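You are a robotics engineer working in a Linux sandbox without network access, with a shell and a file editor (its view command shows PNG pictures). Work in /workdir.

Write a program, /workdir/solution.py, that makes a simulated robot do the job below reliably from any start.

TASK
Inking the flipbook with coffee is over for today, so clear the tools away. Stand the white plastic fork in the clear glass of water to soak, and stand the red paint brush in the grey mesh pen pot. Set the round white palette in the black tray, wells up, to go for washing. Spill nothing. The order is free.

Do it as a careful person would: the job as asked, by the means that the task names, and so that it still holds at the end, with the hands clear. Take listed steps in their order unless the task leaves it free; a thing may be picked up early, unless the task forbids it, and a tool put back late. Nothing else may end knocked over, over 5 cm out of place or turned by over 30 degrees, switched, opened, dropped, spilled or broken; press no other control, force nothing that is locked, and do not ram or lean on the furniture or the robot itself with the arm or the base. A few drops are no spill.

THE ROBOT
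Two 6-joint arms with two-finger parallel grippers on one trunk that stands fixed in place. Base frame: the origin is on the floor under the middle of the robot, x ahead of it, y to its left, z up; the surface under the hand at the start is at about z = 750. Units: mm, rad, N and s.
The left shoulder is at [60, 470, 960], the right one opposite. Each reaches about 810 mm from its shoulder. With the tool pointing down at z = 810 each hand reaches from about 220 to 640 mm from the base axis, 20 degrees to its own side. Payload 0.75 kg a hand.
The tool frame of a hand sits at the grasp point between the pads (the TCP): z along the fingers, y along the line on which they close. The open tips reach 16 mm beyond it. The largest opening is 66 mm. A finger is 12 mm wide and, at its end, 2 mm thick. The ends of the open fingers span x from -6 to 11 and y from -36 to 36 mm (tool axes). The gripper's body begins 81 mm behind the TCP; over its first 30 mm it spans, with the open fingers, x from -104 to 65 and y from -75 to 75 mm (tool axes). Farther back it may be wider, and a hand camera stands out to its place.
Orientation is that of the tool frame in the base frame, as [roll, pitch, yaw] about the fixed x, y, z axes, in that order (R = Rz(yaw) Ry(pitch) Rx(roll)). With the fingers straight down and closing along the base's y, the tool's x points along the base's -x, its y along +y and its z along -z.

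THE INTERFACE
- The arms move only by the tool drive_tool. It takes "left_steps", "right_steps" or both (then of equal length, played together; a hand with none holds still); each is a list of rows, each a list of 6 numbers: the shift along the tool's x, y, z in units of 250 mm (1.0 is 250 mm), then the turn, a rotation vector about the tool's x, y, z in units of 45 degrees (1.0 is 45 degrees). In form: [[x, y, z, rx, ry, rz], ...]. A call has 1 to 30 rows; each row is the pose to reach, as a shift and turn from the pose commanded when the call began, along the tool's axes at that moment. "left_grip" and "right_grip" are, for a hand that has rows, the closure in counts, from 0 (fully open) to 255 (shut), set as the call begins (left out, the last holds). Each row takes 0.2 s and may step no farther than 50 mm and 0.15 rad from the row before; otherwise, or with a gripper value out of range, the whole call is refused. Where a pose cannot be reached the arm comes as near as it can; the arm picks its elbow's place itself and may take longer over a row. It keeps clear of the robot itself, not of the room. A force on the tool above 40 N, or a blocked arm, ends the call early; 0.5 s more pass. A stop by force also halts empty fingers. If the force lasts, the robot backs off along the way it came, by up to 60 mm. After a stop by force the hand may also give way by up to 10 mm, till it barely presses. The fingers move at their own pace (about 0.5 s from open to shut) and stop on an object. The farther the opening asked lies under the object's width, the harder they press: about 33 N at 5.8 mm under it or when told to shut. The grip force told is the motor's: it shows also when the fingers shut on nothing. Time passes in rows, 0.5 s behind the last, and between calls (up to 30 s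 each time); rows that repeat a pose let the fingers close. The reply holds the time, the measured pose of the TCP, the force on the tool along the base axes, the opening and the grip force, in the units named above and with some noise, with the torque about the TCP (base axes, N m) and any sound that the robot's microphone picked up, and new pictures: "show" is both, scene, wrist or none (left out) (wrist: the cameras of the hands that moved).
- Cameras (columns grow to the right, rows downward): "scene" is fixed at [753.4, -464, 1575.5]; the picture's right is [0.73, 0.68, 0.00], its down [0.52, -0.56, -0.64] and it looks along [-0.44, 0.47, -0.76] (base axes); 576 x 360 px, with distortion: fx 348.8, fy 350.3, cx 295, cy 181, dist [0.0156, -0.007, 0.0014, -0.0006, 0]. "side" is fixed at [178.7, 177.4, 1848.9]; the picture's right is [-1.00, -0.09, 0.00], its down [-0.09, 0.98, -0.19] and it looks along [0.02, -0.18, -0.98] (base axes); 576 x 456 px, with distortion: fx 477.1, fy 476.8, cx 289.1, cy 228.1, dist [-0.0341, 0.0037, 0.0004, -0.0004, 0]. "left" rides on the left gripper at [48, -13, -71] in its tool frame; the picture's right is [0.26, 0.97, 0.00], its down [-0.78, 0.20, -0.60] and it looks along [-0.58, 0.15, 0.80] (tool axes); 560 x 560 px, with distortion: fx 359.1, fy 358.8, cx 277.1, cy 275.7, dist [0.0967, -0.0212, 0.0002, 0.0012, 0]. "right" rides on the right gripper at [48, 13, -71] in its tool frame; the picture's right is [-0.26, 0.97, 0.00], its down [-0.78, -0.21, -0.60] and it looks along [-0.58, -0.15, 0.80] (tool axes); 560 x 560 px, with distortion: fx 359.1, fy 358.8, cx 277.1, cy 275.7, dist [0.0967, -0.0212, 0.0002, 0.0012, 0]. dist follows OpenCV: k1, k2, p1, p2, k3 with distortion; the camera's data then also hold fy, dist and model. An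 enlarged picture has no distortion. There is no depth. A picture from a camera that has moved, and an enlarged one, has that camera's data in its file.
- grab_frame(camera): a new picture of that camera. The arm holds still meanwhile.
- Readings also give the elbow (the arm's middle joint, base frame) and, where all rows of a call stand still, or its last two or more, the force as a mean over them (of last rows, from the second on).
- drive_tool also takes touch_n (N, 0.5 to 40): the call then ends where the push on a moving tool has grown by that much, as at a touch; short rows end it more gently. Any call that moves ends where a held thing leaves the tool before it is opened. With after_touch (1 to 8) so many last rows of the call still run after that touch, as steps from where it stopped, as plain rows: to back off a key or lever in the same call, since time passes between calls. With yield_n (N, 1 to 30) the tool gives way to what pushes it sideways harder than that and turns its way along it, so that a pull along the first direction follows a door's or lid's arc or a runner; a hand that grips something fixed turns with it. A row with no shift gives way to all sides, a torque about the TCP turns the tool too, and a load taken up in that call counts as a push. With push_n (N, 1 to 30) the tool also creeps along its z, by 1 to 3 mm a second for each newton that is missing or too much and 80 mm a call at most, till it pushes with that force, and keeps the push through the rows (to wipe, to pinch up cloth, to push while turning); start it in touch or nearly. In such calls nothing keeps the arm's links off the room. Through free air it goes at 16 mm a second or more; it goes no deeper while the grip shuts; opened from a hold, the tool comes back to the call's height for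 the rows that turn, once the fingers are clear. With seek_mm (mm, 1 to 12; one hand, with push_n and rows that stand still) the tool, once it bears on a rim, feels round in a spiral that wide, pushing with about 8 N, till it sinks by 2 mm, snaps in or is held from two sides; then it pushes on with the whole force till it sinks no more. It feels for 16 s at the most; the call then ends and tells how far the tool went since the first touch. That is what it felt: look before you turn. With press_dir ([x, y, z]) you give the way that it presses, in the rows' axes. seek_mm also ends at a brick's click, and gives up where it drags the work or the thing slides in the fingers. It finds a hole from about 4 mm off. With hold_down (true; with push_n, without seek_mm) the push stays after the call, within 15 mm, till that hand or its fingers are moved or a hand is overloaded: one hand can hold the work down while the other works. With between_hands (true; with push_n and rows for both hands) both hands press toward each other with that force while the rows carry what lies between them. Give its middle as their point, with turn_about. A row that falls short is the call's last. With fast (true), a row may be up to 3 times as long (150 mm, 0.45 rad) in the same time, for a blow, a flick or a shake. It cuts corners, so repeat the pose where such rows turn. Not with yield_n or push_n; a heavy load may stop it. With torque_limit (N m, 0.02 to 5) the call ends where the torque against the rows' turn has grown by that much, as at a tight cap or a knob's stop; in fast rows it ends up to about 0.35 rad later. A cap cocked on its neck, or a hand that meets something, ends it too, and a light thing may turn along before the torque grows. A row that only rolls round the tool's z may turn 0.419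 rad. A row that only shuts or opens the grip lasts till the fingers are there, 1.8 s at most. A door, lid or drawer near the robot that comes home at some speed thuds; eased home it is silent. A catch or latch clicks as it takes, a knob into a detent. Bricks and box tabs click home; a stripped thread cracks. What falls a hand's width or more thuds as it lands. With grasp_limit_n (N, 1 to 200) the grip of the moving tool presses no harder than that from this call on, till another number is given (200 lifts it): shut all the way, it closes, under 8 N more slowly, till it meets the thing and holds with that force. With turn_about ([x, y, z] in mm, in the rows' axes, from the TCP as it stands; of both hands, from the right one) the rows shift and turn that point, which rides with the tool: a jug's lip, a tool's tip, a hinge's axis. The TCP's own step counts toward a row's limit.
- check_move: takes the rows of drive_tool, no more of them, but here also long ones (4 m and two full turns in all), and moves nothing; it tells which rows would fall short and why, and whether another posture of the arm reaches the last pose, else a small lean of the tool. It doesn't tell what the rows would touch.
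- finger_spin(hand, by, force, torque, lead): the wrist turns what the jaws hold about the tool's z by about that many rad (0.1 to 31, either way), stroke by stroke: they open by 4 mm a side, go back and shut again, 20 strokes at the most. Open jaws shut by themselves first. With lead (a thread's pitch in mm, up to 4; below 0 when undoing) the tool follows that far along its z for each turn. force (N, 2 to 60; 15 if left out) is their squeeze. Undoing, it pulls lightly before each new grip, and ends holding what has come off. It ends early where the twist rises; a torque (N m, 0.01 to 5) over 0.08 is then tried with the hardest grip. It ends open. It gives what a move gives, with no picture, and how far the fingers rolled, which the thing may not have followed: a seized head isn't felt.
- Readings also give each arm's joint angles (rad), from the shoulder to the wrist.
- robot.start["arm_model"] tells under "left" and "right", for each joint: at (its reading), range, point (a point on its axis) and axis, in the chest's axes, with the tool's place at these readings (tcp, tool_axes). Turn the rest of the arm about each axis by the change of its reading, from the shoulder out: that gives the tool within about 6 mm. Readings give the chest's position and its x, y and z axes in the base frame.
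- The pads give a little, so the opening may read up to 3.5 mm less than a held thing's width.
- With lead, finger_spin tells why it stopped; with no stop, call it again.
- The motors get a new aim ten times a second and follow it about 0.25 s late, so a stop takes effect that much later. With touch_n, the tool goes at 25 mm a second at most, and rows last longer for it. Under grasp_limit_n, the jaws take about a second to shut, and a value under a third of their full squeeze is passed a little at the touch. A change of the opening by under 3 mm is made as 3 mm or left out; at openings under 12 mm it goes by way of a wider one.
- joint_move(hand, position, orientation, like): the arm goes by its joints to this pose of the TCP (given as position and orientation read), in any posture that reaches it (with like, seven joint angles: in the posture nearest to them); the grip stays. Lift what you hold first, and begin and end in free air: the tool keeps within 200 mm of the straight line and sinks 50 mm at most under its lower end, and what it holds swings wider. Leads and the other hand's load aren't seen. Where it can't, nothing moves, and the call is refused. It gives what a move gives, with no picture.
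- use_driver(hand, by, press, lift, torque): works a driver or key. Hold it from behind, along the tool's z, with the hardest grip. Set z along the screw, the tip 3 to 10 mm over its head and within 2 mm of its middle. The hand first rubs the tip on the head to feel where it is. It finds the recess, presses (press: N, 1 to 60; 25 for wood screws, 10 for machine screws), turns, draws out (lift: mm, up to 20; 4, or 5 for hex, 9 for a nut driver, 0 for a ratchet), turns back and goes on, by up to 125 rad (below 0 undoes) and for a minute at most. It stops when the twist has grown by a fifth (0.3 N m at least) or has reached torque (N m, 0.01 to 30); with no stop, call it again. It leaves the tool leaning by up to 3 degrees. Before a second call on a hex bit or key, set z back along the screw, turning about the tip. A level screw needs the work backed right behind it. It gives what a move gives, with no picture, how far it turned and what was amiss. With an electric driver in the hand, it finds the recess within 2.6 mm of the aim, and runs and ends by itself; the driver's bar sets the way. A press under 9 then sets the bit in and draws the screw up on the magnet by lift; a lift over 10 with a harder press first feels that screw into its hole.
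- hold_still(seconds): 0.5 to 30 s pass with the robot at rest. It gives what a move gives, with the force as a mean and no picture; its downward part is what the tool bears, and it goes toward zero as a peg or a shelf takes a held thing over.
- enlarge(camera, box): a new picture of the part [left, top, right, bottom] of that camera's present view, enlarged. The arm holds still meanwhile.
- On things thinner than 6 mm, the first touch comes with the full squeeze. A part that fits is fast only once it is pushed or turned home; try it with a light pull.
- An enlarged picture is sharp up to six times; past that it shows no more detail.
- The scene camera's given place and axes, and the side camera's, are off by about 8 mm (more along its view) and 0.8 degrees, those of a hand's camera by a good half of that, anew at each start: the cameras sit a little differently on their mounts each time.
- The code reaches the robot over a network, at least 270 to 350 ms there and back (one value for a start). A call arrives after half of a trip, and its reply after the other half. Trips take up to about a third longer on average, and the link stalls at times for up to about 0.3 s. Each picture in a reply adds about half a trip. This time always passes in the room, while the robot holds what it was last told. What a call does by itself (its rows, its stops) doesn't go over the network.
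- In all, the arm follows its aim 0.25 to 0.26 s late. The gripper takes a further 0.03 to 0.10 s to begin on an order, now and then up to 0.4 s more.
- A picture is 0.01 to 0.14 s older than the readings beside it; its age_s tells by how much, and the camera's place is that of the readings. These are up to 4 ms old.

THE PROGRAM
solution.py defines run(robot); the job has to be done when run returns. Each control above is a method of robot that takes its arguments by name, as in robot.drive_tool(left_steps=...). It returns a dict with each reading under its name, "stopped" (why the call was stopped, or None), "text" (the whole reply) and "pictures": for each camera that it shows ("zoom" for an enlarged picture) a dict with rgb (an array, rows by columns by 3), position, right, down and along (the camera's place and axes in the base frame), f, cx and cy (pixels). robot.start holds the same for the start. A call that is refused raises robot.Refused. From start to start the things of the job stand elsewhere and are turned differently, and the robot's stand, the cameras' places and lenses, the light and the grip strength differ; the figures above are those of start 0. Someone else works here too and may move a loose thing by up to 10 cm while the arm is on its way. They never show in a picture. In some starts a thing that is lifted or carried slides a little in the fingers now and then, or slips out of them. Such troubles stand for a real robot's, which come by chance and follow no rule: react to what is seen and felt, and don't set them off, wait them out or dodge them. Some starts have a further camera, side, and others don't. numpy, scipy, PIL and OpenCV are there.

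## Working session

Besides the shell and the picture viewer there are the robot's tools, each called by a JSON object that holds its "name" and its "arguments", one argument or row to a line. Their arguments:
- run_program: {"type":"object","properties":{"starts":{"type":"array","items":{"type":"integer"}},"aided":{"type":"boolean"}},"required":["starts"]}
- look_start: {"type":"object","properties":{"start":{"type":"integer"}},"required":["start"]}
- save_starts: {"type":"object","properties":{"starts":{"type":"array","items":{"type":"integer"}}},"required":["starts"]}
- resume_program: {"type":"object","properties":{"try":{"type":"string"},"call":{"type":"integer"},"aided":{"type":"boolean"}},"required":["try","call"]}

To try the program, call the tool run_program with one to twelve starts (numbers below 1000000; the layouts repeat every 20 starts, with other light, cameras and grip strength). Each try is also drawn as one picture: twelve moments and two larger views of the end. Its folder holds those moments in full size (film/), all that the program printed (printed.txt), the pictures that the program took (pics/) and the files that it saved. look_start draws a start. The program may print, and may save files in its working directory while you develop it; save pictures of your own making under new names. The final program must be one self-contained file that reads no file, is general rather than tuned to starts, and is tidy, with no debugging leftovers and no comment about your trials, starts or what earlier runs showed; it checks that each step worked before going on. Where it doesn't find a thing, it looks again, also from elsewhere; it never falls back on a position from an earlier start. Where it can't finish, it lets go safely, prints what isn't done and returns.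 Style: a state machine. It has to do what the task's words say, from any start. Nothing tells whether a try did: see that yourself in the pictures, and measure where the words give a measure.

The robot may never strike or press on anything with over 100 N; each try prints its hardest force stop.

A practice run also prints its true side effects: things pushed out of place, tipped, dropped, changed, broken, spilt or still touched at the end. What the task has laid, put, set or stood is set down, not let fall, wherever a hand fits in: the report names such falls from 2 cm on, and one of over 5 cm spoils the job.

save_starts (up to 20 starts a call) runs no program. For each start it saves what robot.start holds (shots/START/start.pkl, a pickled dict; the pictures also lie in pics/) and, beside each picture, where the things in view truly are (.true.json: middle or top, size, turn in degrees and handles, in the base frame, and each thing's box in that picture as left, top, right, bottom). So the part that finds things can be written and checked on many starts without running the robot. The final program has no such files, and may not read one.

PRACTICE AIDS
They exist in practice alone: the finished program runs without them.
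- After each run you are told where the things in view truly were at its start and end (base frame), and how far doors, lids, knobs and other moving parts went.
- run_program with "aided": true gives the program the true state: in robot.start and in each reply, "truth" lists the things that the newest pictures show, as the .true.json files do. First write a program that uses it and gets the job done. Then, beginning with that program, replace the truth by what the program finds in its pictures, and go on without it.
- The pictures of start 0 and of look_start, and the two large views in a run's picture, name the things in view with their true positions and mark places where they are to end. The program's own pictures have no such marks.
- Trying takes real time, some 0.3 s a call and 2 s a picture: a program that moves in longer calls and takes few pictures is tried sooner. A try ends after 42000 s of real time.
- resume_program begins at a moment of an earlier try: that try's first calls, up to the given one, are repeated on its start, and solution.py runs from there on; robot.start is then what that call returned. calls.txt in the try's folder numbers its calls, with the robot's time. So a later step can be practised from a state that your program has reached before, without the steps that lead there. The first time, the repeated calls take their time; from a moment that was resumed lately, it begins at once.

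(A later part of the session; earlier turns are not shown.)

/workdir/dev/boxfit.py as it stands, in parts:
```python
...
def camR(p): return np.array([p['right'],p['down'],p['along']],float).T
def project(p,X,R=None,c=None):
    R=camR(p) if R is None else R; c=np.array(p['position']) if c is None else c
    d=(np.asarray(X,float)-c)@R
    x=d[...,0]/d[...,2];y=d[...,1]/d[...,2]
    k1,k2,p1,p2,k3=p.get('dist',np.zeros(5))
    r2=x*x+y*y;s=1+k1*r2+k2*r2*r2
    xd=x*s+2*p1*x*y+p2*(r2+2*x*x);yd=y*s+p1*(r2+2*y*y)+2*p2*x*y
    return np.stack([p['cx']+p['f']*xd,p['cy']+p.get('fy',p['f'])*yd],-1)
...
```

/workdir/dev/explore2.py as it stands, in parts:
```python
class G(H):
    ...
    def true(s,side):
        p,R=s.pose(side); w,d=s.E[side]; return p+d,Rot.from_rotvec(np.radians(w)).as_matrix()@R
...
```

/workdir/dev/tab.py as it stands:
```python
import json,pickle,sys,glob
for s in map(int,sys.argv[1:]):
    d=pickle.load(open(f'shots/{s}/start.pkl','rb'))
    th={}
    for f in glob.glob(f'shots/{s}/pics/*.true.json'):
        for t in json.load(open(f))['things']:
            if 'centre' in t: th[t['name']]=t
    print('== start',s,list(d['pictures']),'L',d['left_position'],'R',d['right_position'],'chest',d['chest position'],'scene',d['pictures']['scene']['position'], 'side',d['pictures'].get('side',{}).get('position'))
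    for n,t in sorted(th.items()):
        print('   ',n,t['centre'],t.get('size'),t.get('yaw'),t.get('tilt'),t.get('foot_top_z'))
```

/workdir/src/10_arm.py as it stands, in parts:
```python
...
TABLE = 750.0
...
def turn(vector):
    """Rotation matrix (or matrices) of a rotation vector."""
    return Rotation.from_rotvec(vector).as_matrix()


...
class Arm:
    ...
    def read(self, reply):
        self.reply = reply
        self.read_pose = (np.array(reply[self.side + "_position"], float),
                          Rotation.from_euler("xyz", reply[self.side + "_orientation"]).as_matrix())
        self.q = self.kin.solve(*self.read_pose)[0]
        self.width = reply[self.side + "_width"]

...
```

View /workdir/dev/g.png

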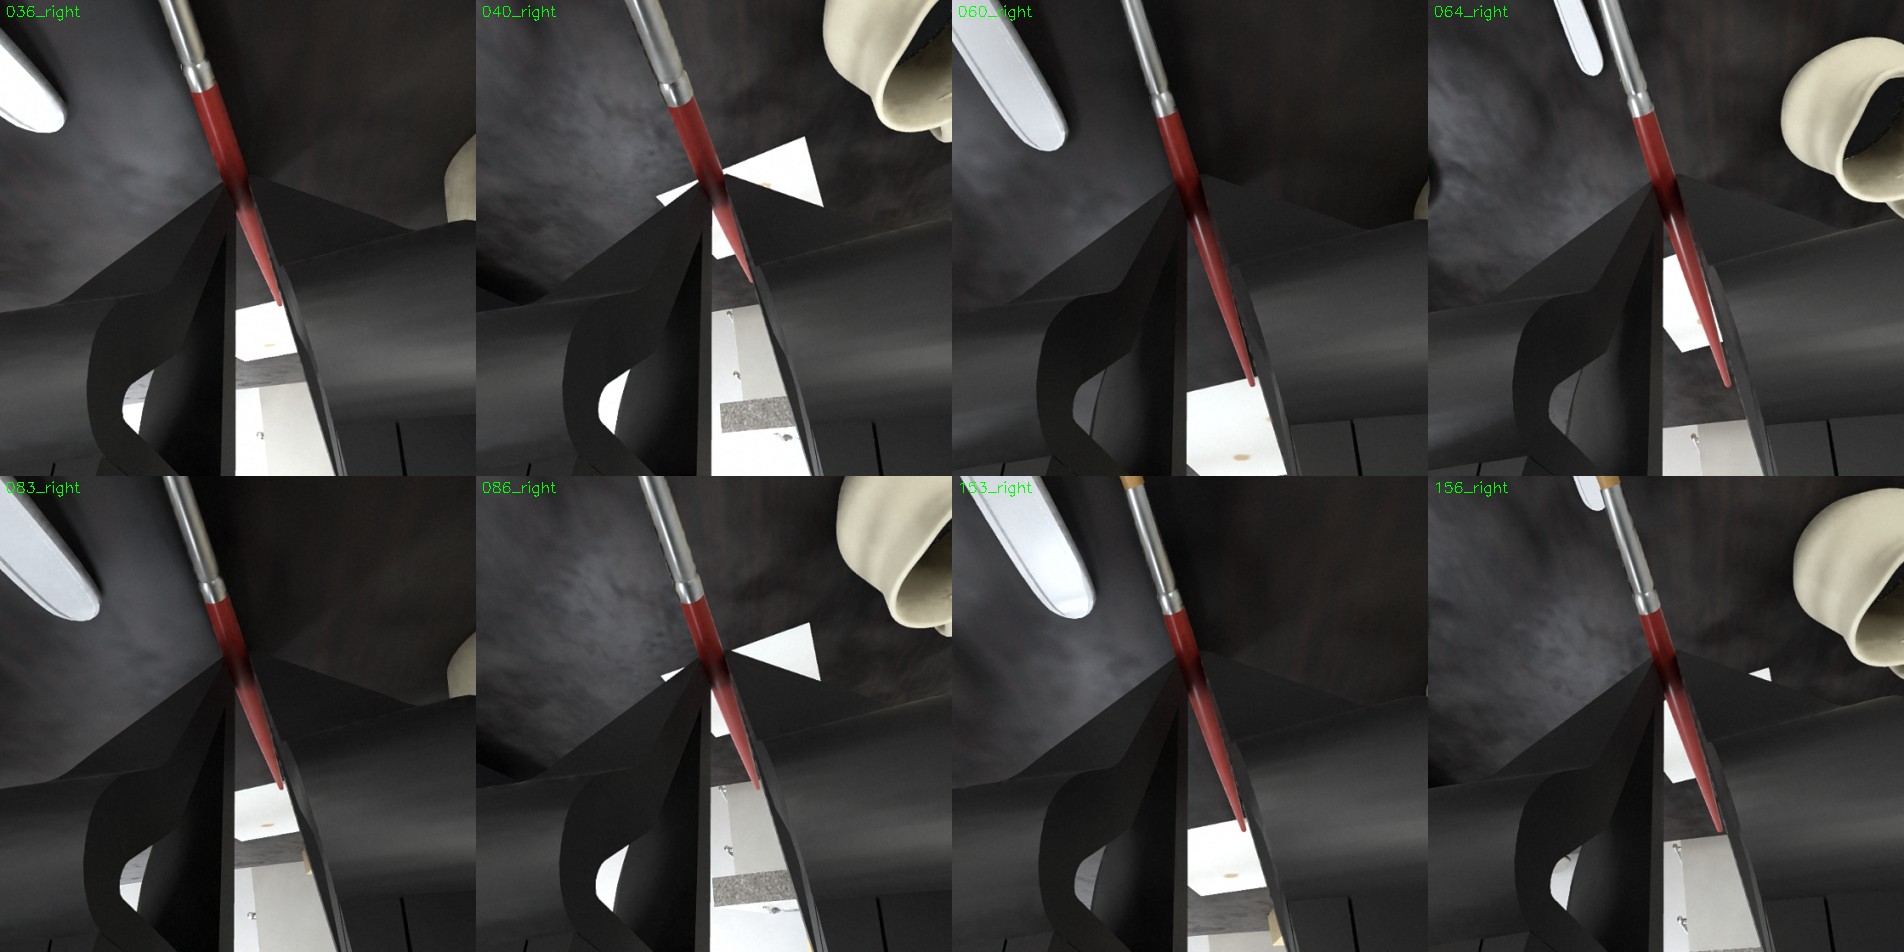

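```bash
cd /workdir; cat > /tmp/a.py <<'E'
import sys,pickle,numpy as np,cv2
sys.path.insert(0,'dev')
from boxfit import project,camR
name=sys.argv[1];z=float(sys.argv[2])
rows=[]
for s in (0,1,2,3,5,6,7,8,9,10):
    D=pickle.load(open(f'runs/010_start{s}/log.pkl','rb'))
    c=[t for t in D['start']['truth'] if t['name']==name and 'centre' in t][0]['centre']
    xs=np.arange(-100,100,1.);X=np.stack(np.meshgrid(c[0]-xs,c[1]-xs,[z],indexing='ij'),-1)[:,:,0]
    L=D['log'];groups=[L[:4],L[4:8]]+[[e] for e in L[8:]];ims=[]
    for g in groups:
        out=np.zeros((200,200,3),np.uint8)
        for e in g:
            p=e['pic'];u=project(p,X).astype(np.float32);H,W=p['rgb'].shape[:2];d=(X-p['position'])@camR(p)
            ok=(u[...,0]>0)&(u[...,0]<W-1)&(u[...,1]>0)&(u[...,1]<H-1)&(d[...,2]>0)&(np.abs(d[...,:2]).max(-1)<1.2*d[...,2])
            out[ok]=cv2.remap(p['rgb'],u[...,0],u[...,1],cv2.INTER_LINEAR)[ok]
        ims.append((255*(out[...,::-1]/255.)**.65).astype(np.uint8))
    rows.append(np.vstack(ims))
cv2.imwrite('dev/g.png',np.hstack(rows))
E
python /tmp/a.py "rinsing glass" 842
```

```text
(no output)
```

View /workdir/dev/g.png

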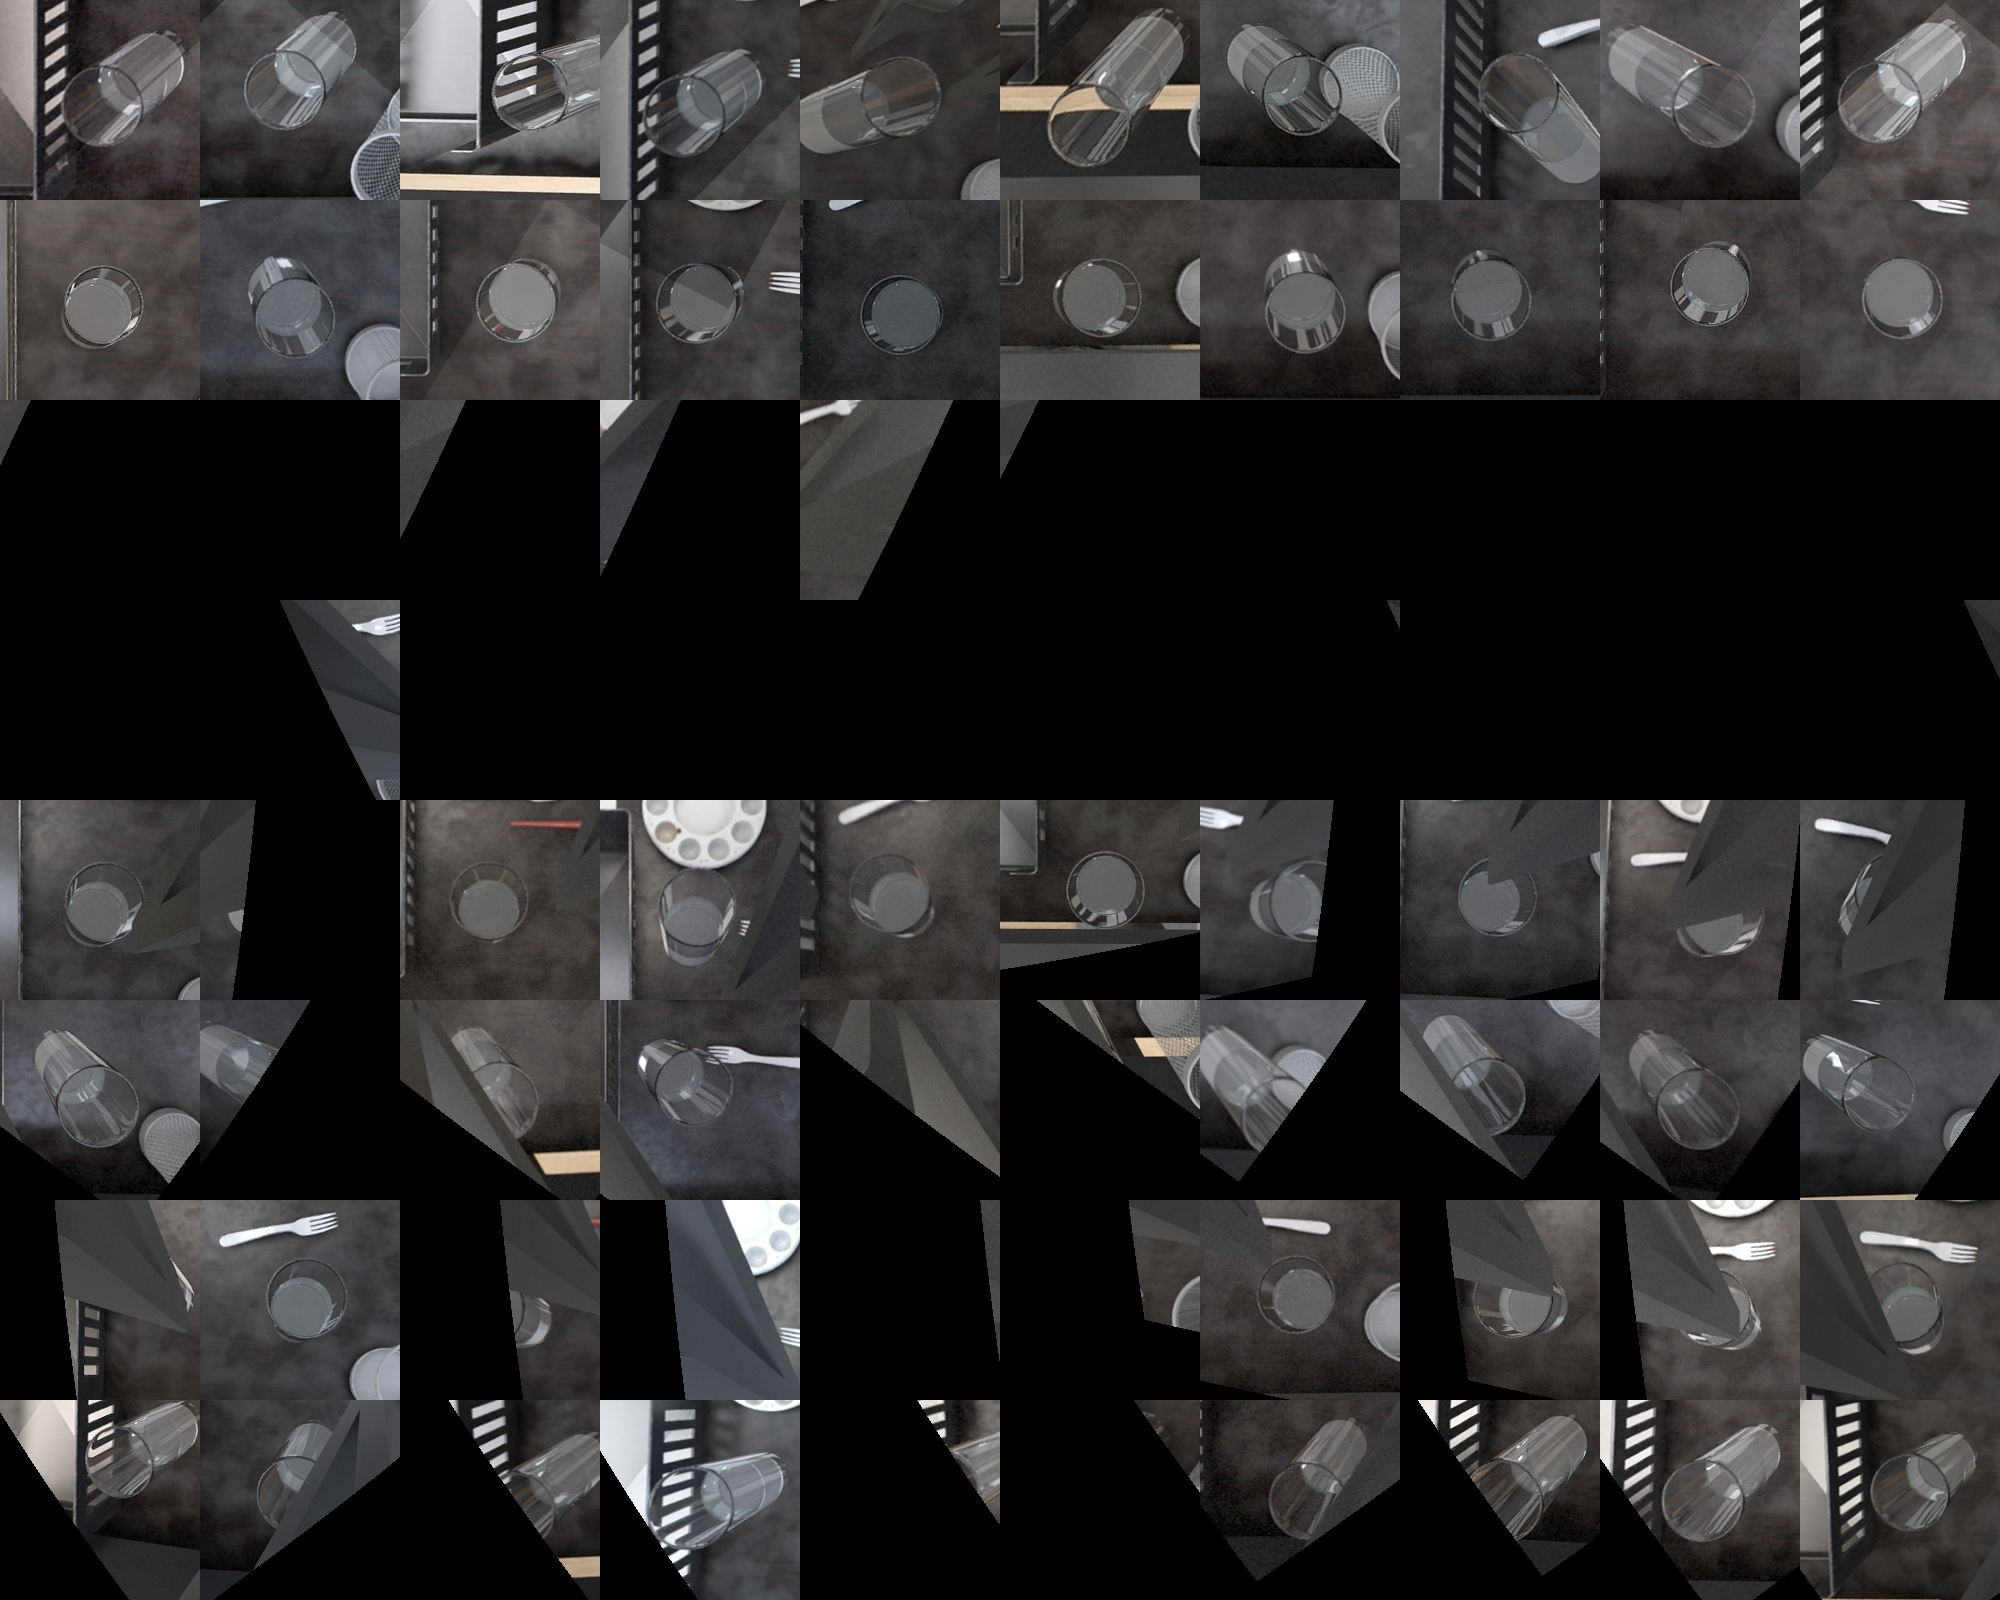

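```bash
cd /workdir; python /tmp/a.py "pen pot" 846; cp dev/g.png dev/g2.png; python - <<'E'
import cv2
a=cv2.imread('/workdir/dev/g2.png');import numpy as np
cv2.imwrite('/workdir/dev/g2.png',np.vstack([a[:400],a[1200:1400]]))
E
python /tmp/a.py "small coffee jug" 790;python - <<'E'
import cv2
a=cv2.imread('/workdir/dev/g.png');import numpy as np
cv2.imwrite('/workdir/dev/g.png',np.vstack([cv2.imread('/workdir/dev/g2.png'),a[:400],a[600:800]]))
E
for s in $(seq 0 19); do python dev/tab.py $s | grep jug | cut -c21-70; done | tr '\n' ';'
```

```text
 [560.0, -210.0, 790.0] [92.0, 60.0, 80.0] -65.0 0; [560.0, -310.0, 790.0] [92.0, 60.0, 80.0] -65.0 0; [610.0, -160.0, 790.0] [92.0, 60.0, 80.0] -65.0 0; [560.0, -210.0, 790.0] [92.0, 60.0, 80.0] -65.0 0; [560.0, -260.0, 790.0] [92.0, 60.0, 80.0] -65.0 0; [610.0, -60.0, 790.0] [92.0, 60.0, 80.0] -65.0 0 ; [610.0, -160.0, 790.0] [92.0, 60.0, 80.0] -65.0 0; [560.0, -210.0, 790.0] [92.0, 60.0, 80.0] -65.0 0; [560.0, -210.0, 790.0] [92.0, 60.0, 80.0] -65.0 0; [560.0, -210.0, 790.0] [92.0, 60.0, 80.0] -65.0 0; [560.0, -210.0, 790.0] [92.0, 60.0, 80.0] -65.0 0; [610.0, -260.0, 790.0] [92.0, 60.0, 80.0] -65.0 0; [560.0, -260.0, 790.0] [92.0, 60.0, 80.0] -65.0 0; [560.0, -260.0, 790.0] [92.0, 60.0, 80.0] -65.0 0; [560.0, -160.0, 790.0] [92.0, 60.0, 80.0] -65.0 0; [610.0, -160.0, 790.0] [92.0, 60.0, 80.0] -65.0 0; [610.0, -60.0, 790.0] [92.0, 60.0, 80.0] -65.0 0 ; [560.0, -210.0, 790.0] [92.0, 60.0, 80.0] -65.0 0;Traceback (most recent call last):
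  File "/tmp/a.py", line 8, in <module>
    c=[t for t in D['start']['truth'] if t['name']==name and 'centre' in t][0]['centre']
      ~~~~~~~~~~~~~~~~~~~~~~~~~~~~~~~~~~~~~~~~~~~~~~~~~~~~~~~~~~~~~~~~~~~~~^^^
IndexError: list index out of range
```

View /workdir/dev/g.png

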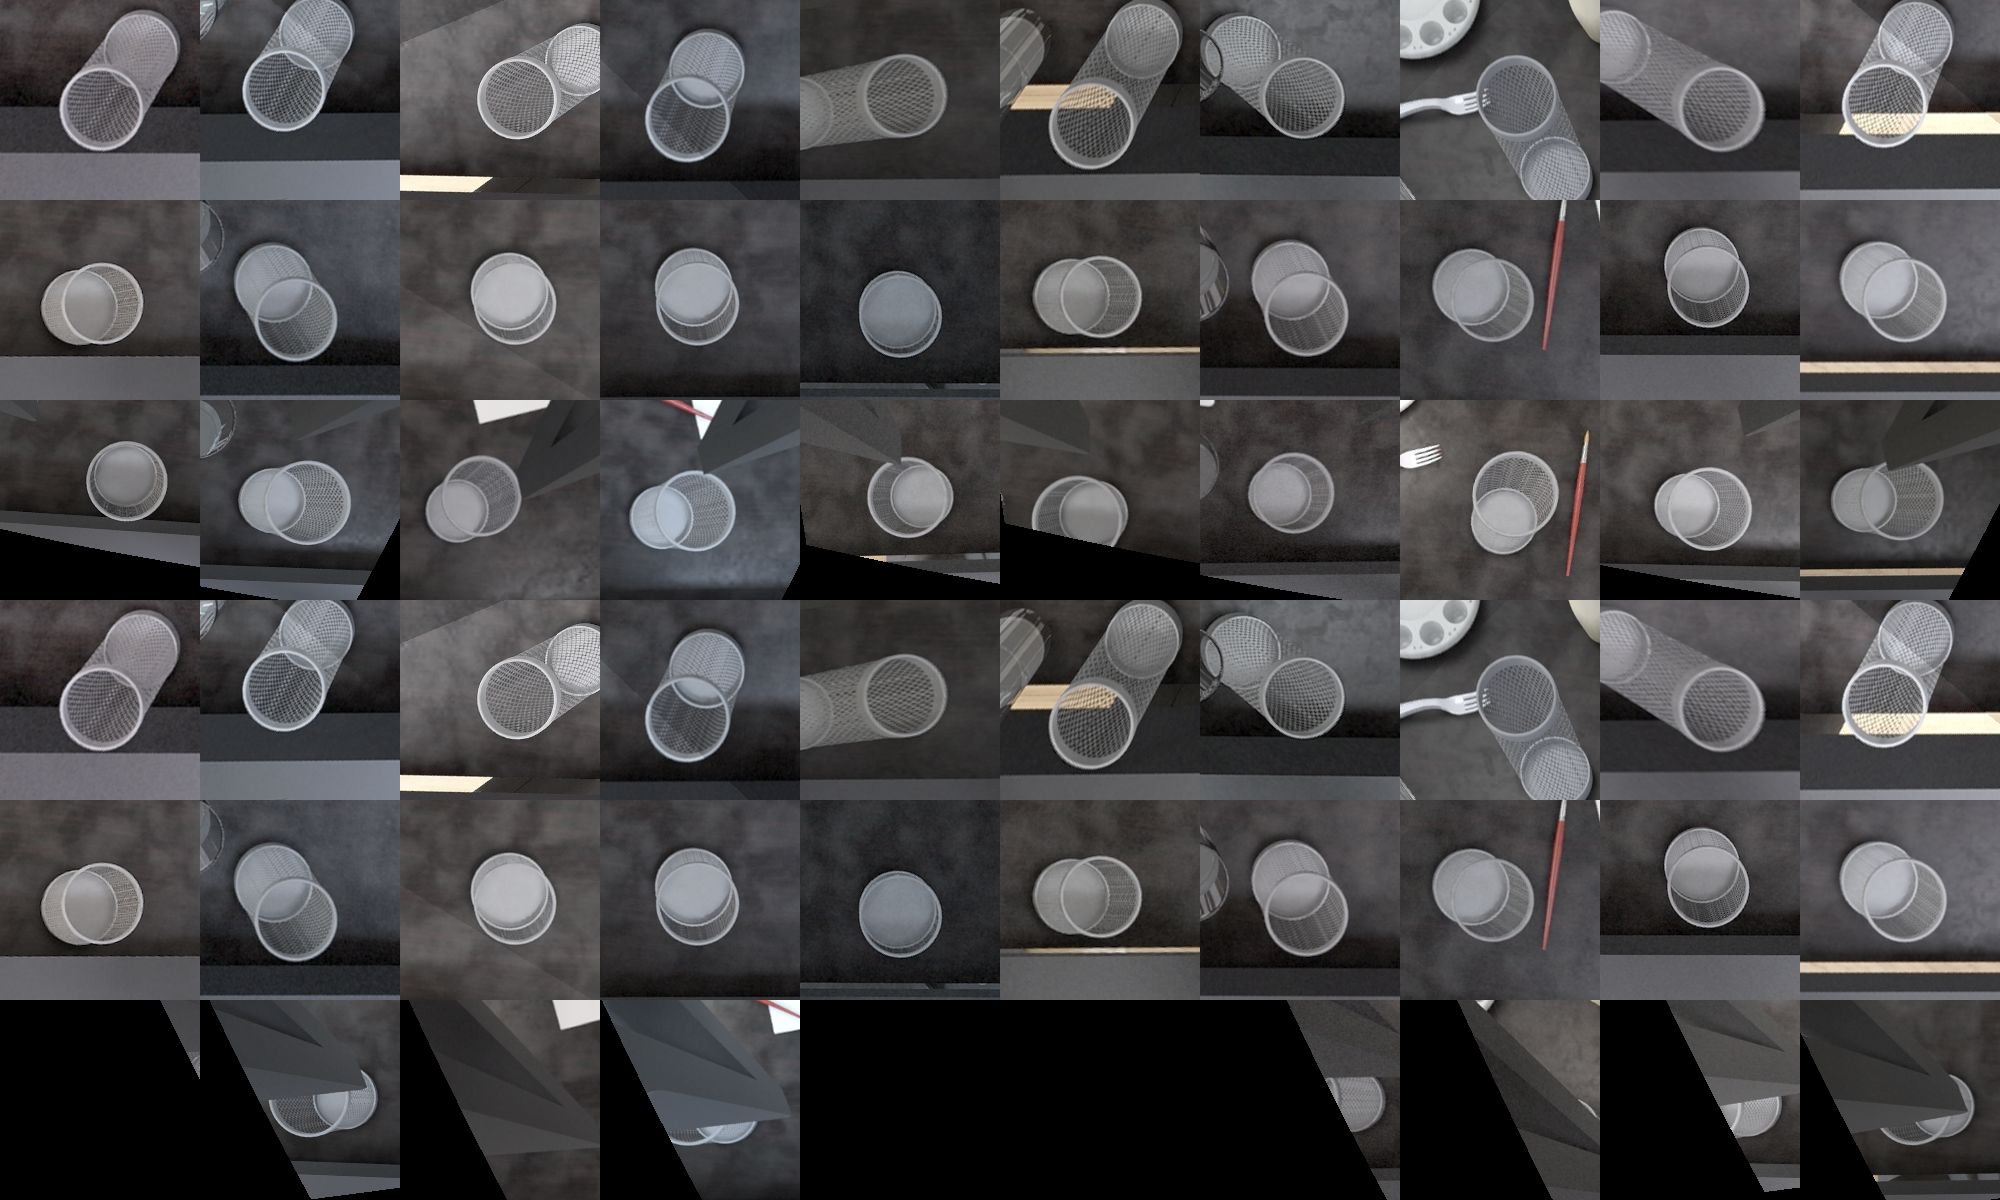

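```bash
cd /workdir; cat > src/20_vision.py <<'E'


# ---------------------------------------------------------------- pictures

class View:
    """A pinhole picture with its camera's pose, and the part of it that shows the room."""

    def __init__(self, rgb, seen, lens, position, axes):
        self.rgb, self.seen, self.lens, self.position, self.axes = rgb, seen, lens, position, axes

    @staticmethod
    def camera(picture):
        lens = np.array([[picture["f"], 0, picture["cx"]], [0, picture.get("fy", picture["f"]), picture["cy"]], [0, 0, 1]])
        axes = Rotation.from_matrix(np.array([picture[k] for k in ("right", "down", "along")]).T).as_matrix()
        return lens, np.array(picture["position"], float), axes

    @classmethod
    def of(cls, picture):
        lens, position, axes = cls.camera(picture)
        bend = np.array(picture.get("dist", np.zeros(5)), float)
        rgb = cv2.undistort(picture["rgb"].astype(np.float32), lens, bend)
        seen = cv2.undistort(np.ones(rgb.shape[:2], np.float32), lens, bend) > 0.99
        return cls(rgb, seen.astype(np.uint8), lens, position, axes)

    @classmethod
    def joined(cls, tiles):
        """One view blended from enlarged tiles of the same camera."""
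        focal = max(tile["f"] for tile in tiles)
        corners = np.array([(np.array(corner) - [tile["cx"], tile["cy"]]) * focal / tile["f"]
                            for tile in tiles for corner in ((0, 0), tile["rgb"].shape[1::-1])])
        lens = np.array([[focal, 0, -corners[:, 0].min()], [0, focal, -corners[:, 1].min()], [0, 0, 1]])
        size, total = np.ptp(corners, axis=0).astype(int).tolist(), 0.0
        for tile in tiles:
            own, position, axes = cls.camera(tile)
            share = np.outer(*(np.bartlett(count) for count in tile["rgb"].shape[:2]))[..., None]
            layers = np.dstack([tile["rgb"] * share, share]).astype(np.float32)
            total = total + cv2.warpPerspective(layers, lens @ np.linalg.inv(own), size)
        share = total[..., 3:]
        return cls(total[..., :3] / np.maximum(share, 1e-9), (share[..., 0] > 0).astype(np.uint8), lens, position, axes)

    def moved(self, shift=0.0, spin=np.zeros(3), pivot=0.0):
        """The same picture with the camera's pose corrected."""
        position = turn(spin) @ (self.position - pivot) + pivot + shift
        return View(self.rgb, self.seen, self.lens, position, turn(spin) @ self.axes)

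    def pixels(self, points):
        local = (points - self.position) @ self.axes @ self.lens.T
        return local[..., :2] / np.maximum(local[..., 2:], 1.0)

    def ground(self, pixels, height):
        """Where the rays through these pixels come down to a height."""
        rays = np.insert(pixels, 2, 1.0, axis=-1) @ np.linalg.inv(self.lens).T @ self.axes.T
        return self.position + rays * ((height - self.position[2]) / rays[..., 2])[..., None]

    def shows(self, points):
        spots = np.clip(self.pixels(points), -1, self.seen.shape[::-1]).astype(int) + 1
        return np.pad(self.seen, 1)[spots[..., 1], spots[..., 0]] > 0

    def hide(self, points):
        """Mask what lies behind the hull of these points."""
        hull = cv2.convexHull(np.clip(self.pixels(points), -1e4, 1e4).astype(np.int32))
        cv2.fillConvexPoly(self.seen, hull, 0)

    def plan(self, height, corner, size):
        """The level plane at a height as seen from here, a pixel a millimetre: colours, and where they count."""
        origin = np.append(corner, height) - self.position
        warp = self.lens @ self.axes.T @ np.column_stack([[1, 0, 0], [0, 1, 0], origin])
        blur = 0.4 * self.lens[0, 0] / np.linalg.norm(origin + np.append(size, 0) / 2)
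        rgb = cv2.GaussianBlur(self.rgb, (0, 0), blur) if blur > 0.5 else self.rgb
        rgb, seen = (cv2.warpPerspective(layer, warp, size.tolist(), flags=cv2.INTER_LINEAR | cv2.WARP_INVERSE_MAP)
                     for layer in (rgb, self.seen))
        x, y = np.arange(size[0]), np.arange(size[1])[:, None]
        steep = np.hypot(x + origin[0], y + origin[1]) < -2.6 * origin[2]
        seen[~steep | (warp[2, 0] * x + warp[2, 1] * y + warp[2, 2] < 1.0)] = 0
        return rgb, cv2.erode(seen, np.ones((7, 7), np.uint8))


def slope(layer, blur):
    layer = cv2.GaussianBlur(layer, (0, 0), blur)
    return cv2.Sobel(layer, -1, 1, 0, scale=0.125) + 1j * cv2.Sobel(layer, -1, 0, 1, scale=0.125)


def smooth(field, blur):
    return cv2.GaussianBlur(field.real, (0, 0), blur) + 1j * cv2.GaussianBlur(field.imag, (0, 0), blur)


def edges(rgb):
    """The way in which it gets lighter, nearly of length one at any clear edge."""
    field = slope(np.log(rgb.mean(-1) + 12), 1.2)
    return field / (np.abs(field) + 0.025)


def lines(rgb):
    """The doubled direction across thin lines and edges of either sign."""
    field = slope(np.log(rgb.mean(-1) + 12), 0.6)
    field = smooth(field ** 2 / (np.abs(field) ** 2 + 0.02 ** 2), 1.0)
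    return field


def reds(rgb):
    return np.clip(4.0 * (rgb[..., 0] - rgb[..., 1]) / (rgb.sum(-1) + 40) - 0.15, 0, 1)


def creams(rgb):
    warmth = (rgb[..., 1] - rgb[..., 2]) / (rgb.sum(-1) + 40)
    return np.clip((warmth - 0.012) / 0.02, 0, 1) * np.clip((rgb[..., 1] - 60) / 40, 0, 1)


TURNS = {edges: 1, lines: 2, reds: 0, creams: 0}


class Layer:
    """Probes in one level plane: what a cue should read at spots around a thing's middle (x + iy)."""

    def __init__(self, cue, height, weight, *parts):
        self.cue, self.height = cue, TABLE + height
        self.spots = np.concatenate([spots for spots, _ in parts])
        wants = np.concatenate([wants * np.ones(len(spots)) for spots, wants in parts])
        self.wants = weight * (wants ** TURNS[cue] if TURNS[cue] else wants) / len(wants)

    def turned(self, yaw):
        spin = np.exp(1j * np.asarray(yaw))[..., None]
        return self.spots * spin, self.wants * spin ** TURNS[self.cue]


def ring(radius, count=48):
    """Spots on a circle, and their inward directions."""
    way = np.exp(2j * np.pi * np.arange(count) / count)
    return radius * way, -way


def stroke(*corners, step=4.0):
    """Spots along a chain of corners, and the directions to its left."""
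    spots, ways = [], []
    for a, b in zip(corners, corners[1:]):
        count = int(abs(b - a) / step) + 1
        spots += [a + (b - a) * (k + 0.5) / count for k in range(count)]
        ways += [1j * (b - a) / abs(b - a)] * count
    return np.array(spots, complex), np.array(ways)


def flanks(*corners):
    """Both sides of an outline that is mirrored in the x axis, with their inward directions."""
    spots, ways = stroke(*corners)
    return np.r_[spots, spots.conj()], np.r_[-ways, -ways.conj()]


class Shape:
    """How a thing looks from above; `least` is the match that counts as finding it."""

    def __init__(self, least, yaws, *layers):
        self.least, self.layers = least, layers
        self.yaws = np.arange(yaws) * 2 * np.pi / yaws
        self.radius = 3 * int(max(np.abs(layer.spots).max() for layer in layers) / 3 + 4)

    def search(self, view, low, high, yaws=None, tries=3):
        """The best matches with the middle between two corners, as (match, visible share, x, y, yaw)."""
        yaws = self.yaws if yaws is None else yaws
        corner = np.floor(low) - self.radius
        size = 3 * ((np.asarray(high) - low) // 3 + 1).astype(int) + 2 * self.radius
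        plans = {height: view.plan(height, corner, size) for height in {layer.height for layer in self.layers}}
        if not any(seen.any() for _, seen in plans.values()):
            return []
        fields = [(layer.cue(plans[layer.height][0]) * plans[layer.height][1]).astype(np.complex64) for layer in self.layers]
        scores = sum(self.sweep(layer, field, yaws) for layer, field in zip(self.layers, fields))
        found = []
        for _ in range(tries):
            turned, row, column = np.unravel_index(scores.argmax(), scores.shape)
            near = np.cos(yaws - yaws[turned]) > 0.5
            scores[near, max(row - 4, 0):row + 5, max(column - 4, 0):column + 5] = -1.0
            match, share, spot, yaw = self.refine(fields, plans, 3 * (column + 1j * row) + (self.radius + 1) * (1 + 1j), yaws[turned])
            found.append((match, share, spot.real + corner[0], spot.imag + corner[1], yaw))
        return sorted(found, reverse=True)

    def sweep(self, layer, field, yaws):
        """A layer's match at every third millimetre and each yaw."""
        coarse = cv2.resize(np.dstack([field.real, field.imag]), None, fx=1 / 3, fy=1 / 3, interpolation=cv2.INTER_AREA)
        half, scores = self.radius // 3, []
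        for spots, wants in zip(*layer.turned(yaws)):
            kernel = np.zeros((2 * half + 1, 2 * half + 1), np.complex64)
            np.add.at(kernel, (np.rint(spots.imag / 3).astype(int) + half, np.rint(spots.real / 3).astype(int) + half), wants)
            scores.append(cv2.matchTemplate(coarse, np.dstack([kernel.real, kernel.imag]), cv2.TM_CCORR))
        return np.array(scores)

    def refine(self, fields, plans, spot, yaw):
        steps = np.arange(-5, 6)
        middles = (spot + steps + 1j * steps[:, None]).reshape(-1, 1, 1)
        yaws = yaw + (steps * np.pi / 4 / len(self.yaws) if len(self.yaws) > 1 else np.zeros(1))
        match = share = full = 0.0
        for layer, field in zip(self.layers, fields):
            spots, wants = layer.turned(yaws)
            at = np.rint((middles + spots).imag).astype(int), np.rint((middles + spots).real).astype(int)
            match = match + (field[at] * wants.conj()).real.sum(-1)
            share = share + (plans[layer.height][1][at] * np.abs(wants)).sum(-1) 
            full += np.abs(layer.wants).sum()
        best = np.unravel_index(match.argmax(), match.shape)
        return match[best], share[best] / full, middles[best[0], 0, 0], yaws[best[1]]


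SHAPES = {
    "palette": Shape(0.5, 1, Layer(edges, 10, 0.75, ring(79.3, 96)), Layer(lines, 10, 0.25, ring(39))),
    "fork": Shape(0.5, 90,
                  Layer(edges, 3, 0.4, flanks(-76, -75 + 3j, -72 + 5.5j, -66 + 6.5j, -40 + 5.6j)),
                  Layer(edges, 8, 0.3, flanks(-40 + 5.6j, 5 + 3.6j, 16 + 3.8j)),
                  Layer(edges, 3, 0.3, flanks(16 + 3.8j, 24 + 8j, 32 + 10.8j, 45 + 11j, 70 + 9j))),
    "brush": Shape(0.5, 120,
                   Layer(reds, 3, 1.0, (stroke(-42, 88)[0], 1)),
                   Layer(reds, 3, 1.0, (flanks(-42 + 8j, 88 + 8j)[0], -1)),
                   Layer(reds, 3, 0.15, (stroke(-45, -66)[0], -1), (stroke(96, 112)[0], -1)),
                   Layer(lines, 3, 0.25, flanks(-76 + 2j, -44 + 2.5j))),
    "pot": Shape(0.4, 1, Layer(edges, 95, 0.4, ring(40.5)), Layer(edges, 95, -0.25, ring(35.5)), Layer(edges, 5, 0.35, ring(39))),
    "glass": Shape(0.3, 1, Layer(lines, 91, 0.7, ring(38.7, 80)), Layer(edges, 48, 0.3, ring(35))),
    "tray": Shape(0.3, 180, Layer(lines, 65, 1.0, stroke(-170 - 125j, 170 - 125j, 170 + 125j, -170 + 125j, step=6))),
    "jug": Shape(0.4, 24,
                 Layer(creams, 15, 0.3, (ring(22)[0], 1)), Layer(creams, 45, 0.3, (ring(24)[0], 1)),
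                 Layer(creams, 78, 0.2, (ring(21)[0], 1)), Layer(creams, 50, 0.2, (stroke(34, 58)[0], 1)),
                 Layer(creams, 40, 0.6, (ring(70)[0], -1))),
}
E
cat > dev/lib.py <<'E'
import sys,pickle,glob,json,time
import numpy as np
G={}
def load(*names):
    src=''.join(open(f).read() for f in sorted(glob.glob('/workdir/src/*.py')) if not names or any(n in f for n in names))
    exec(compile(src,'solution','exec'),G); return G
NAMES={'fork':'stained plastic fork','glass':'rinsing glass','palette':'paint palette','tray':'card tray','brush':'paint brush','pot':'pen pot','jug':'small coffee jug'}
def truth(s):
    th={}
    for k in (s%20,s%20+20):
        for f in glob.glob(f'/workdir/shots/{k}/pics/*.true.json'):
            for t in json.load(open(f))['things']:
                if 'centre' in t: th[t['name']]=t
    return {k:th.get(n) for k,n in NAMES.items()}
E
cat > dev/ev1.py <<'E'
from lib import *
g=load('10_','20_'); globals().update(g)
names=sys.argv[1].split(',')
for name in names:
  print('==',name)
  for s in (0,1,2,3,5,6,7,8,9,10):
    D=pickle.load(open(f'runs/010_start{s}/log.pkl','rb'));L=D['log'];T=truth(s)[name];line=f'{s:2d}'
    for v in (View.joined([e['pic'] for e in L[:4]]),View.joined([e['pic'] for e in L[4:8]])):
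        t=time.time();r=SHAPES[name].search(v,np.array([200,-450.]),np.array([720,520.]),tries=5);t=time.time()-t
        d=lambda c:np.hypot(c[2]-T['centre'][0],c[3]-T['centre'][1])
        good=[c for c in r if d(c)<45];bad=[c for c in r if d(c)>=45]
        c=good[0] if good else None
        line+=' | '+('%.2f v%.2f (%4.0f %4.0f %4.0f)'%(c[0],c[1],c[2]-T['centre'][0],c[3]-T['centre'][1],(np.degrees(c[4])-T['yaw']+180)%360-180) if c else '   none                    ')+(' false %.2f (%4.0f %4.0f)'%(bad[0][0],bad[0][2],bad[0][3]) if bad else ' '*23)
    print(line,'%.1fs'%t)
E
python dev/ev1.py palette,fork,brush,pot,glass
```

```text
== palette
 0 | 0.87 v1.00 (  -4   -1  -91) false 0.32 ( 692  459) | 0.89 v1.00 (  -6   -3  -91) false 0.24 ( 713  102) 0.1s
 1 | 0.87 v1.00 (   9   21   90) false 0.30 ( 706  385) | 0.44 v1.00 ( -20    6   90) false 0.28 ( 515  384) 0.1s
 2 | 0.77 v1.00 (  -1  -32   90) false 0.30 ( 292  174) | 0.91 v1.00 (  -3  -16   90) false 0.30 ( 312   84) 0.1s
 3 | 0.85 v1.00 ( -14   18   90) false 0.31 ( 682  480) | 0.90 v1.00 (  -2    6   90) false 0.26 ( 514  501) 0.1s
 5 | 0.77 v1.00 (   8   -2  -82) false 0.22 ( 662  395) | 0.90 v1.00 ( -15   -1  -82) false 0.26 ( 493  451) 0.1s
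 6 | 0.81 v1.00 ( -13   10   82) false 0.29 ( 477  275) | 0.91 v1.00 (  -1    1   82) false 0.27 ( 562  508) 0.1s
 7 | 0.81 v1.00 (   3   -8  164) false 0.21 ( 283 -161) | 0.88 v1.00 ( -11   -5  164) false 0.28 ( 508  492) 0.1s
 8 | 0.82 v1.00 (  11  -19  -98) false 0.31 ( 699  427) | 0.89 v1.00 (   2    9  -98) false 0.28 ( 519  490) 0.1s
 9 | 0.77 v1.00 (  -2  -13  -89) false 0.29 ( 484 -361) | 0.91 v1.00 (  13   -9  -89) false 0.34 ( 274 -198) 0.1s
10 | 0.81 v1.00 (   3   20   92) false 0.28 ( 517  192) | 0.88 v1.00 (   3   -2   92) false 0.38 ( 272 -268) 0.1s
== fork
 0 | 0.91 v1.00 (  -6   -4 -180) false 0.55 ( 204  276) | 0.94 v1.00 (  -4   -1 -180) false 0.58 ( 421 -232) 1.6s
 1 | 0.92 v1.00 (  10   19 -180) false 0.60 ( 449  -57) | 0.92 v1.00 ( -19    6 -180) false 0.69 ( 332  505) 1.5s
 2 | 0.90 v1.00 (   3  -31  180) false 0.66 ( 301  397) | 0.93 v1.00 (  -3  -16 -180)                        1.5s
 3 | 0.91 v1.00 ( -17   14 -180) false 0.54 ( 403 -133) | 0.93 v1.00 (  -3    4 -180) false 0.59 ( 416 -150) 1.5s
 5 | 0.80 v1.00 (   5    1 -180) false 0.62 ( 688 -391) | 0.94 v1.00 ( -15    1  180)                        1.5s
 6 | 0.90 v1.00 ( -16    7 -179) false 0.63 ( 452  -38) | 0.92 v1.00 (   0    1 -180)                        1.5s
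 7 | 0.93 v1.00 (   4   -5  180) false 0.59 ( 636 -377) | 0.92 v1.00 ( -12   -5 -180) false 0.55 ( 522  219) 1.5s
 8 | 0.80 v1.00 (  10  -19  178) false 0.61 ( 533  373) | 0.93 v1.00 (   1   11 -180) false 0.58 ( 438   63) 1.6s
 9 | 0.74 v1.00 (  -4   -9 -180) false 0.58 ( 421   88) | 0.94 v1.00 (  13  -10 -180)                        1.6s
10 | 0.89 v1.00 (   1   23 -180) false 0.62 ( 496   18) | 0.92 v1.00 (   2   -2 -180) false 0.61 ( 402  503) 1.5s
== brush
 0 | 1.12 v1.00 (  -7    4    1)                        | 1.08 v1.00 (  -5    7    0)                        2.3s
 1 | 1.15 v1.00 (   4   16    0) false 0.99 ( 643 -185) | 1.09 v1.00 ( -28    5    0)                        2.4s
 2 | 1.19 v1.00 (   3  -28   -1)                        | 1.08 v1.00 (  -4  -22    1)                        2.4s
 3 | 1.14 v1.00 ( -12   20    1)                        | 1.12 v1.00 (   1    9    1)                        2.4s
 5 | 0.70 v1.00 (   4    3    1)                        | 1.16 v1.00 ( -18    5    0)                        2.4s
 6 | 1.16 v1.00 ( -15    8    2)                        | 1.10 v1.00 (   4    8    1)                        2.3s
 7 | 1.17 v1.00 (   2    1   -1) false 0.98 ( 429 -315) | 1.14 v1.00 ( -13    2    0)                        2.3s
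 8 | 1.20 v1.00 (   7  -16    0)                        | 0.96 v1.00 (  10    7    0)                        2.3s
 9 | 1.02 v1.00 (  -1  -14    1) false 0.90 ( 414 -324) | 1.21 v1.00 (  17   -5    1)                        2.3s
10 | 1.16 v1.00 (   1   21    0)                        | 1.06 v1.00 (   3    5   -0)                        2.2s
== pot
 0 | 0.51 v1.00 (  -9   -1   78) false 0.28 ( 592  -71) | 0.62 v1.00 (  -4   -1   78) false 0.37 ( 341   41) 0.1s
 1 | 0.64 v1.00 (  10   17   77) false 0.29 ( 349 -119) | 0.59 v1.00 ( -19    5   77) false 0.30 ( 320 -131) 0.1s
 2 | 0.60 v1.00 (   2  -16  149) false 0.27 ( 637  -32) | 0.42 v1.00 (  -6  -15  149) false 0.42 ( 323   76) 0.1s
 3 | 0.42 v1.00 (  29   -6   93) false 0.28 ( 405   81) | 0.43 v1.00 (  13    7   93) false 0.44 ( 417   69) 0.1s
 5 | 0.47 v1.00 (   5   -5 -171) false 0.27 ( 572  250) | 0.41 v1.00 ( -17    1 -171) false 0.39 ( 327  174) 0.1s
 6 | 0.39 v1.00 ( -23    6  170) false 0.44 ( 209  116) | 0.62 v1.00 (   4    0  170) false 0.43 ( 236  104) 0.1s
 7 | 0.57 v1.00 (   3   -3  -80) false 0.28 ( 583    4) | 0.48 v1.00 ( -14   -6  -80) false 0.34 ( 280  -57) 0.1s
 8 | 0.51 v1.00 (   5  -15 -107) false 0.38 ( 486  -54) | 0.39 v1.00 (  13   28 -107) false 0.38 ( 293   39) 0.1s
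 9 | 0.33 v1.00 (  -6  -16   61) false 0.39 ( 328   -3) | 0.52 v1.00 (  13   -9   61) false 0.38 ( 558   -3) 0.1s
10 | 0.35 v1.00 (   4   15 -141) false 0.47 ( 387   -9) | 0.40 v1.00 (   0   -5 -141) false 0.40 ( 387  -33) 0.1s
== glass
 0 | 0.64 v1.00 (  -8   -1   55) false 0.58 ( 220 -104) | 0.69 v1.00 (  -3   -4   55) false 0.65 ( 228 -106) 0.1s
 1 | 0.63 v1.00 (   9   17   80) false 0.63 ( 266 -226) | 0.54 v1.00 ( -20    6   80) false 0.61 ( 239 -240) 0.1s
 2 | 0.45 v1.00 (   6  -27 -170) false 0.62 ( 324 -226) | 0.71 v1.00 (  -4  -15 -170) false 0.78 ( 333 -221) 0.1s
 3 | 0.58 v1.00 ( -17   18  -14) false 0.61 ( 272 -227) | 0.70 v1.00 (  -4    5  -14) false 0.76 ( 302 -233) 0.1s
 5 | 0.48 v1.00 (   4   -2  121) false 0.60 ( 265  -44) | 0.76 v1.00 ( -15    0  121) false 0.73 ( 250  -29) 0.1s
 6 | 0.47 v1.00 ( -29   16 -107) false 0.51 ( 293  -74) | 0.67 v1.00 (   2   -3 -107) false 0.67 ( 243  -35) 0.1s
 7 | 0.66 v1.00 (   3   -3  131) false 0.63 ( 263 -175) | 0.58 v1.00 ( -13   -5  131) false 0.61 ( 250 -174) 0.1s
 8 | 0.45 v1.00 (   6  -17  130) false 0.63 ( 382 -160) | 0.65 v1.00 (  -1    9  130) false 0.63 ( 383 -118) 0.1s
 9 | 0.46 v1.00 (  -9  -14   71) false 0.62 ( 238 -221) | 0.61 v1.00 (  13   -9   71) false 0.62 ( 265 -202) 0.1s
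10 | 0.54 v1.00 (  -3   22   53) false 0.60 ( 263 -246) | 0.74 v1.00 (   2   -1   53) false 0.62 ( 273 -268) 0.1s
```

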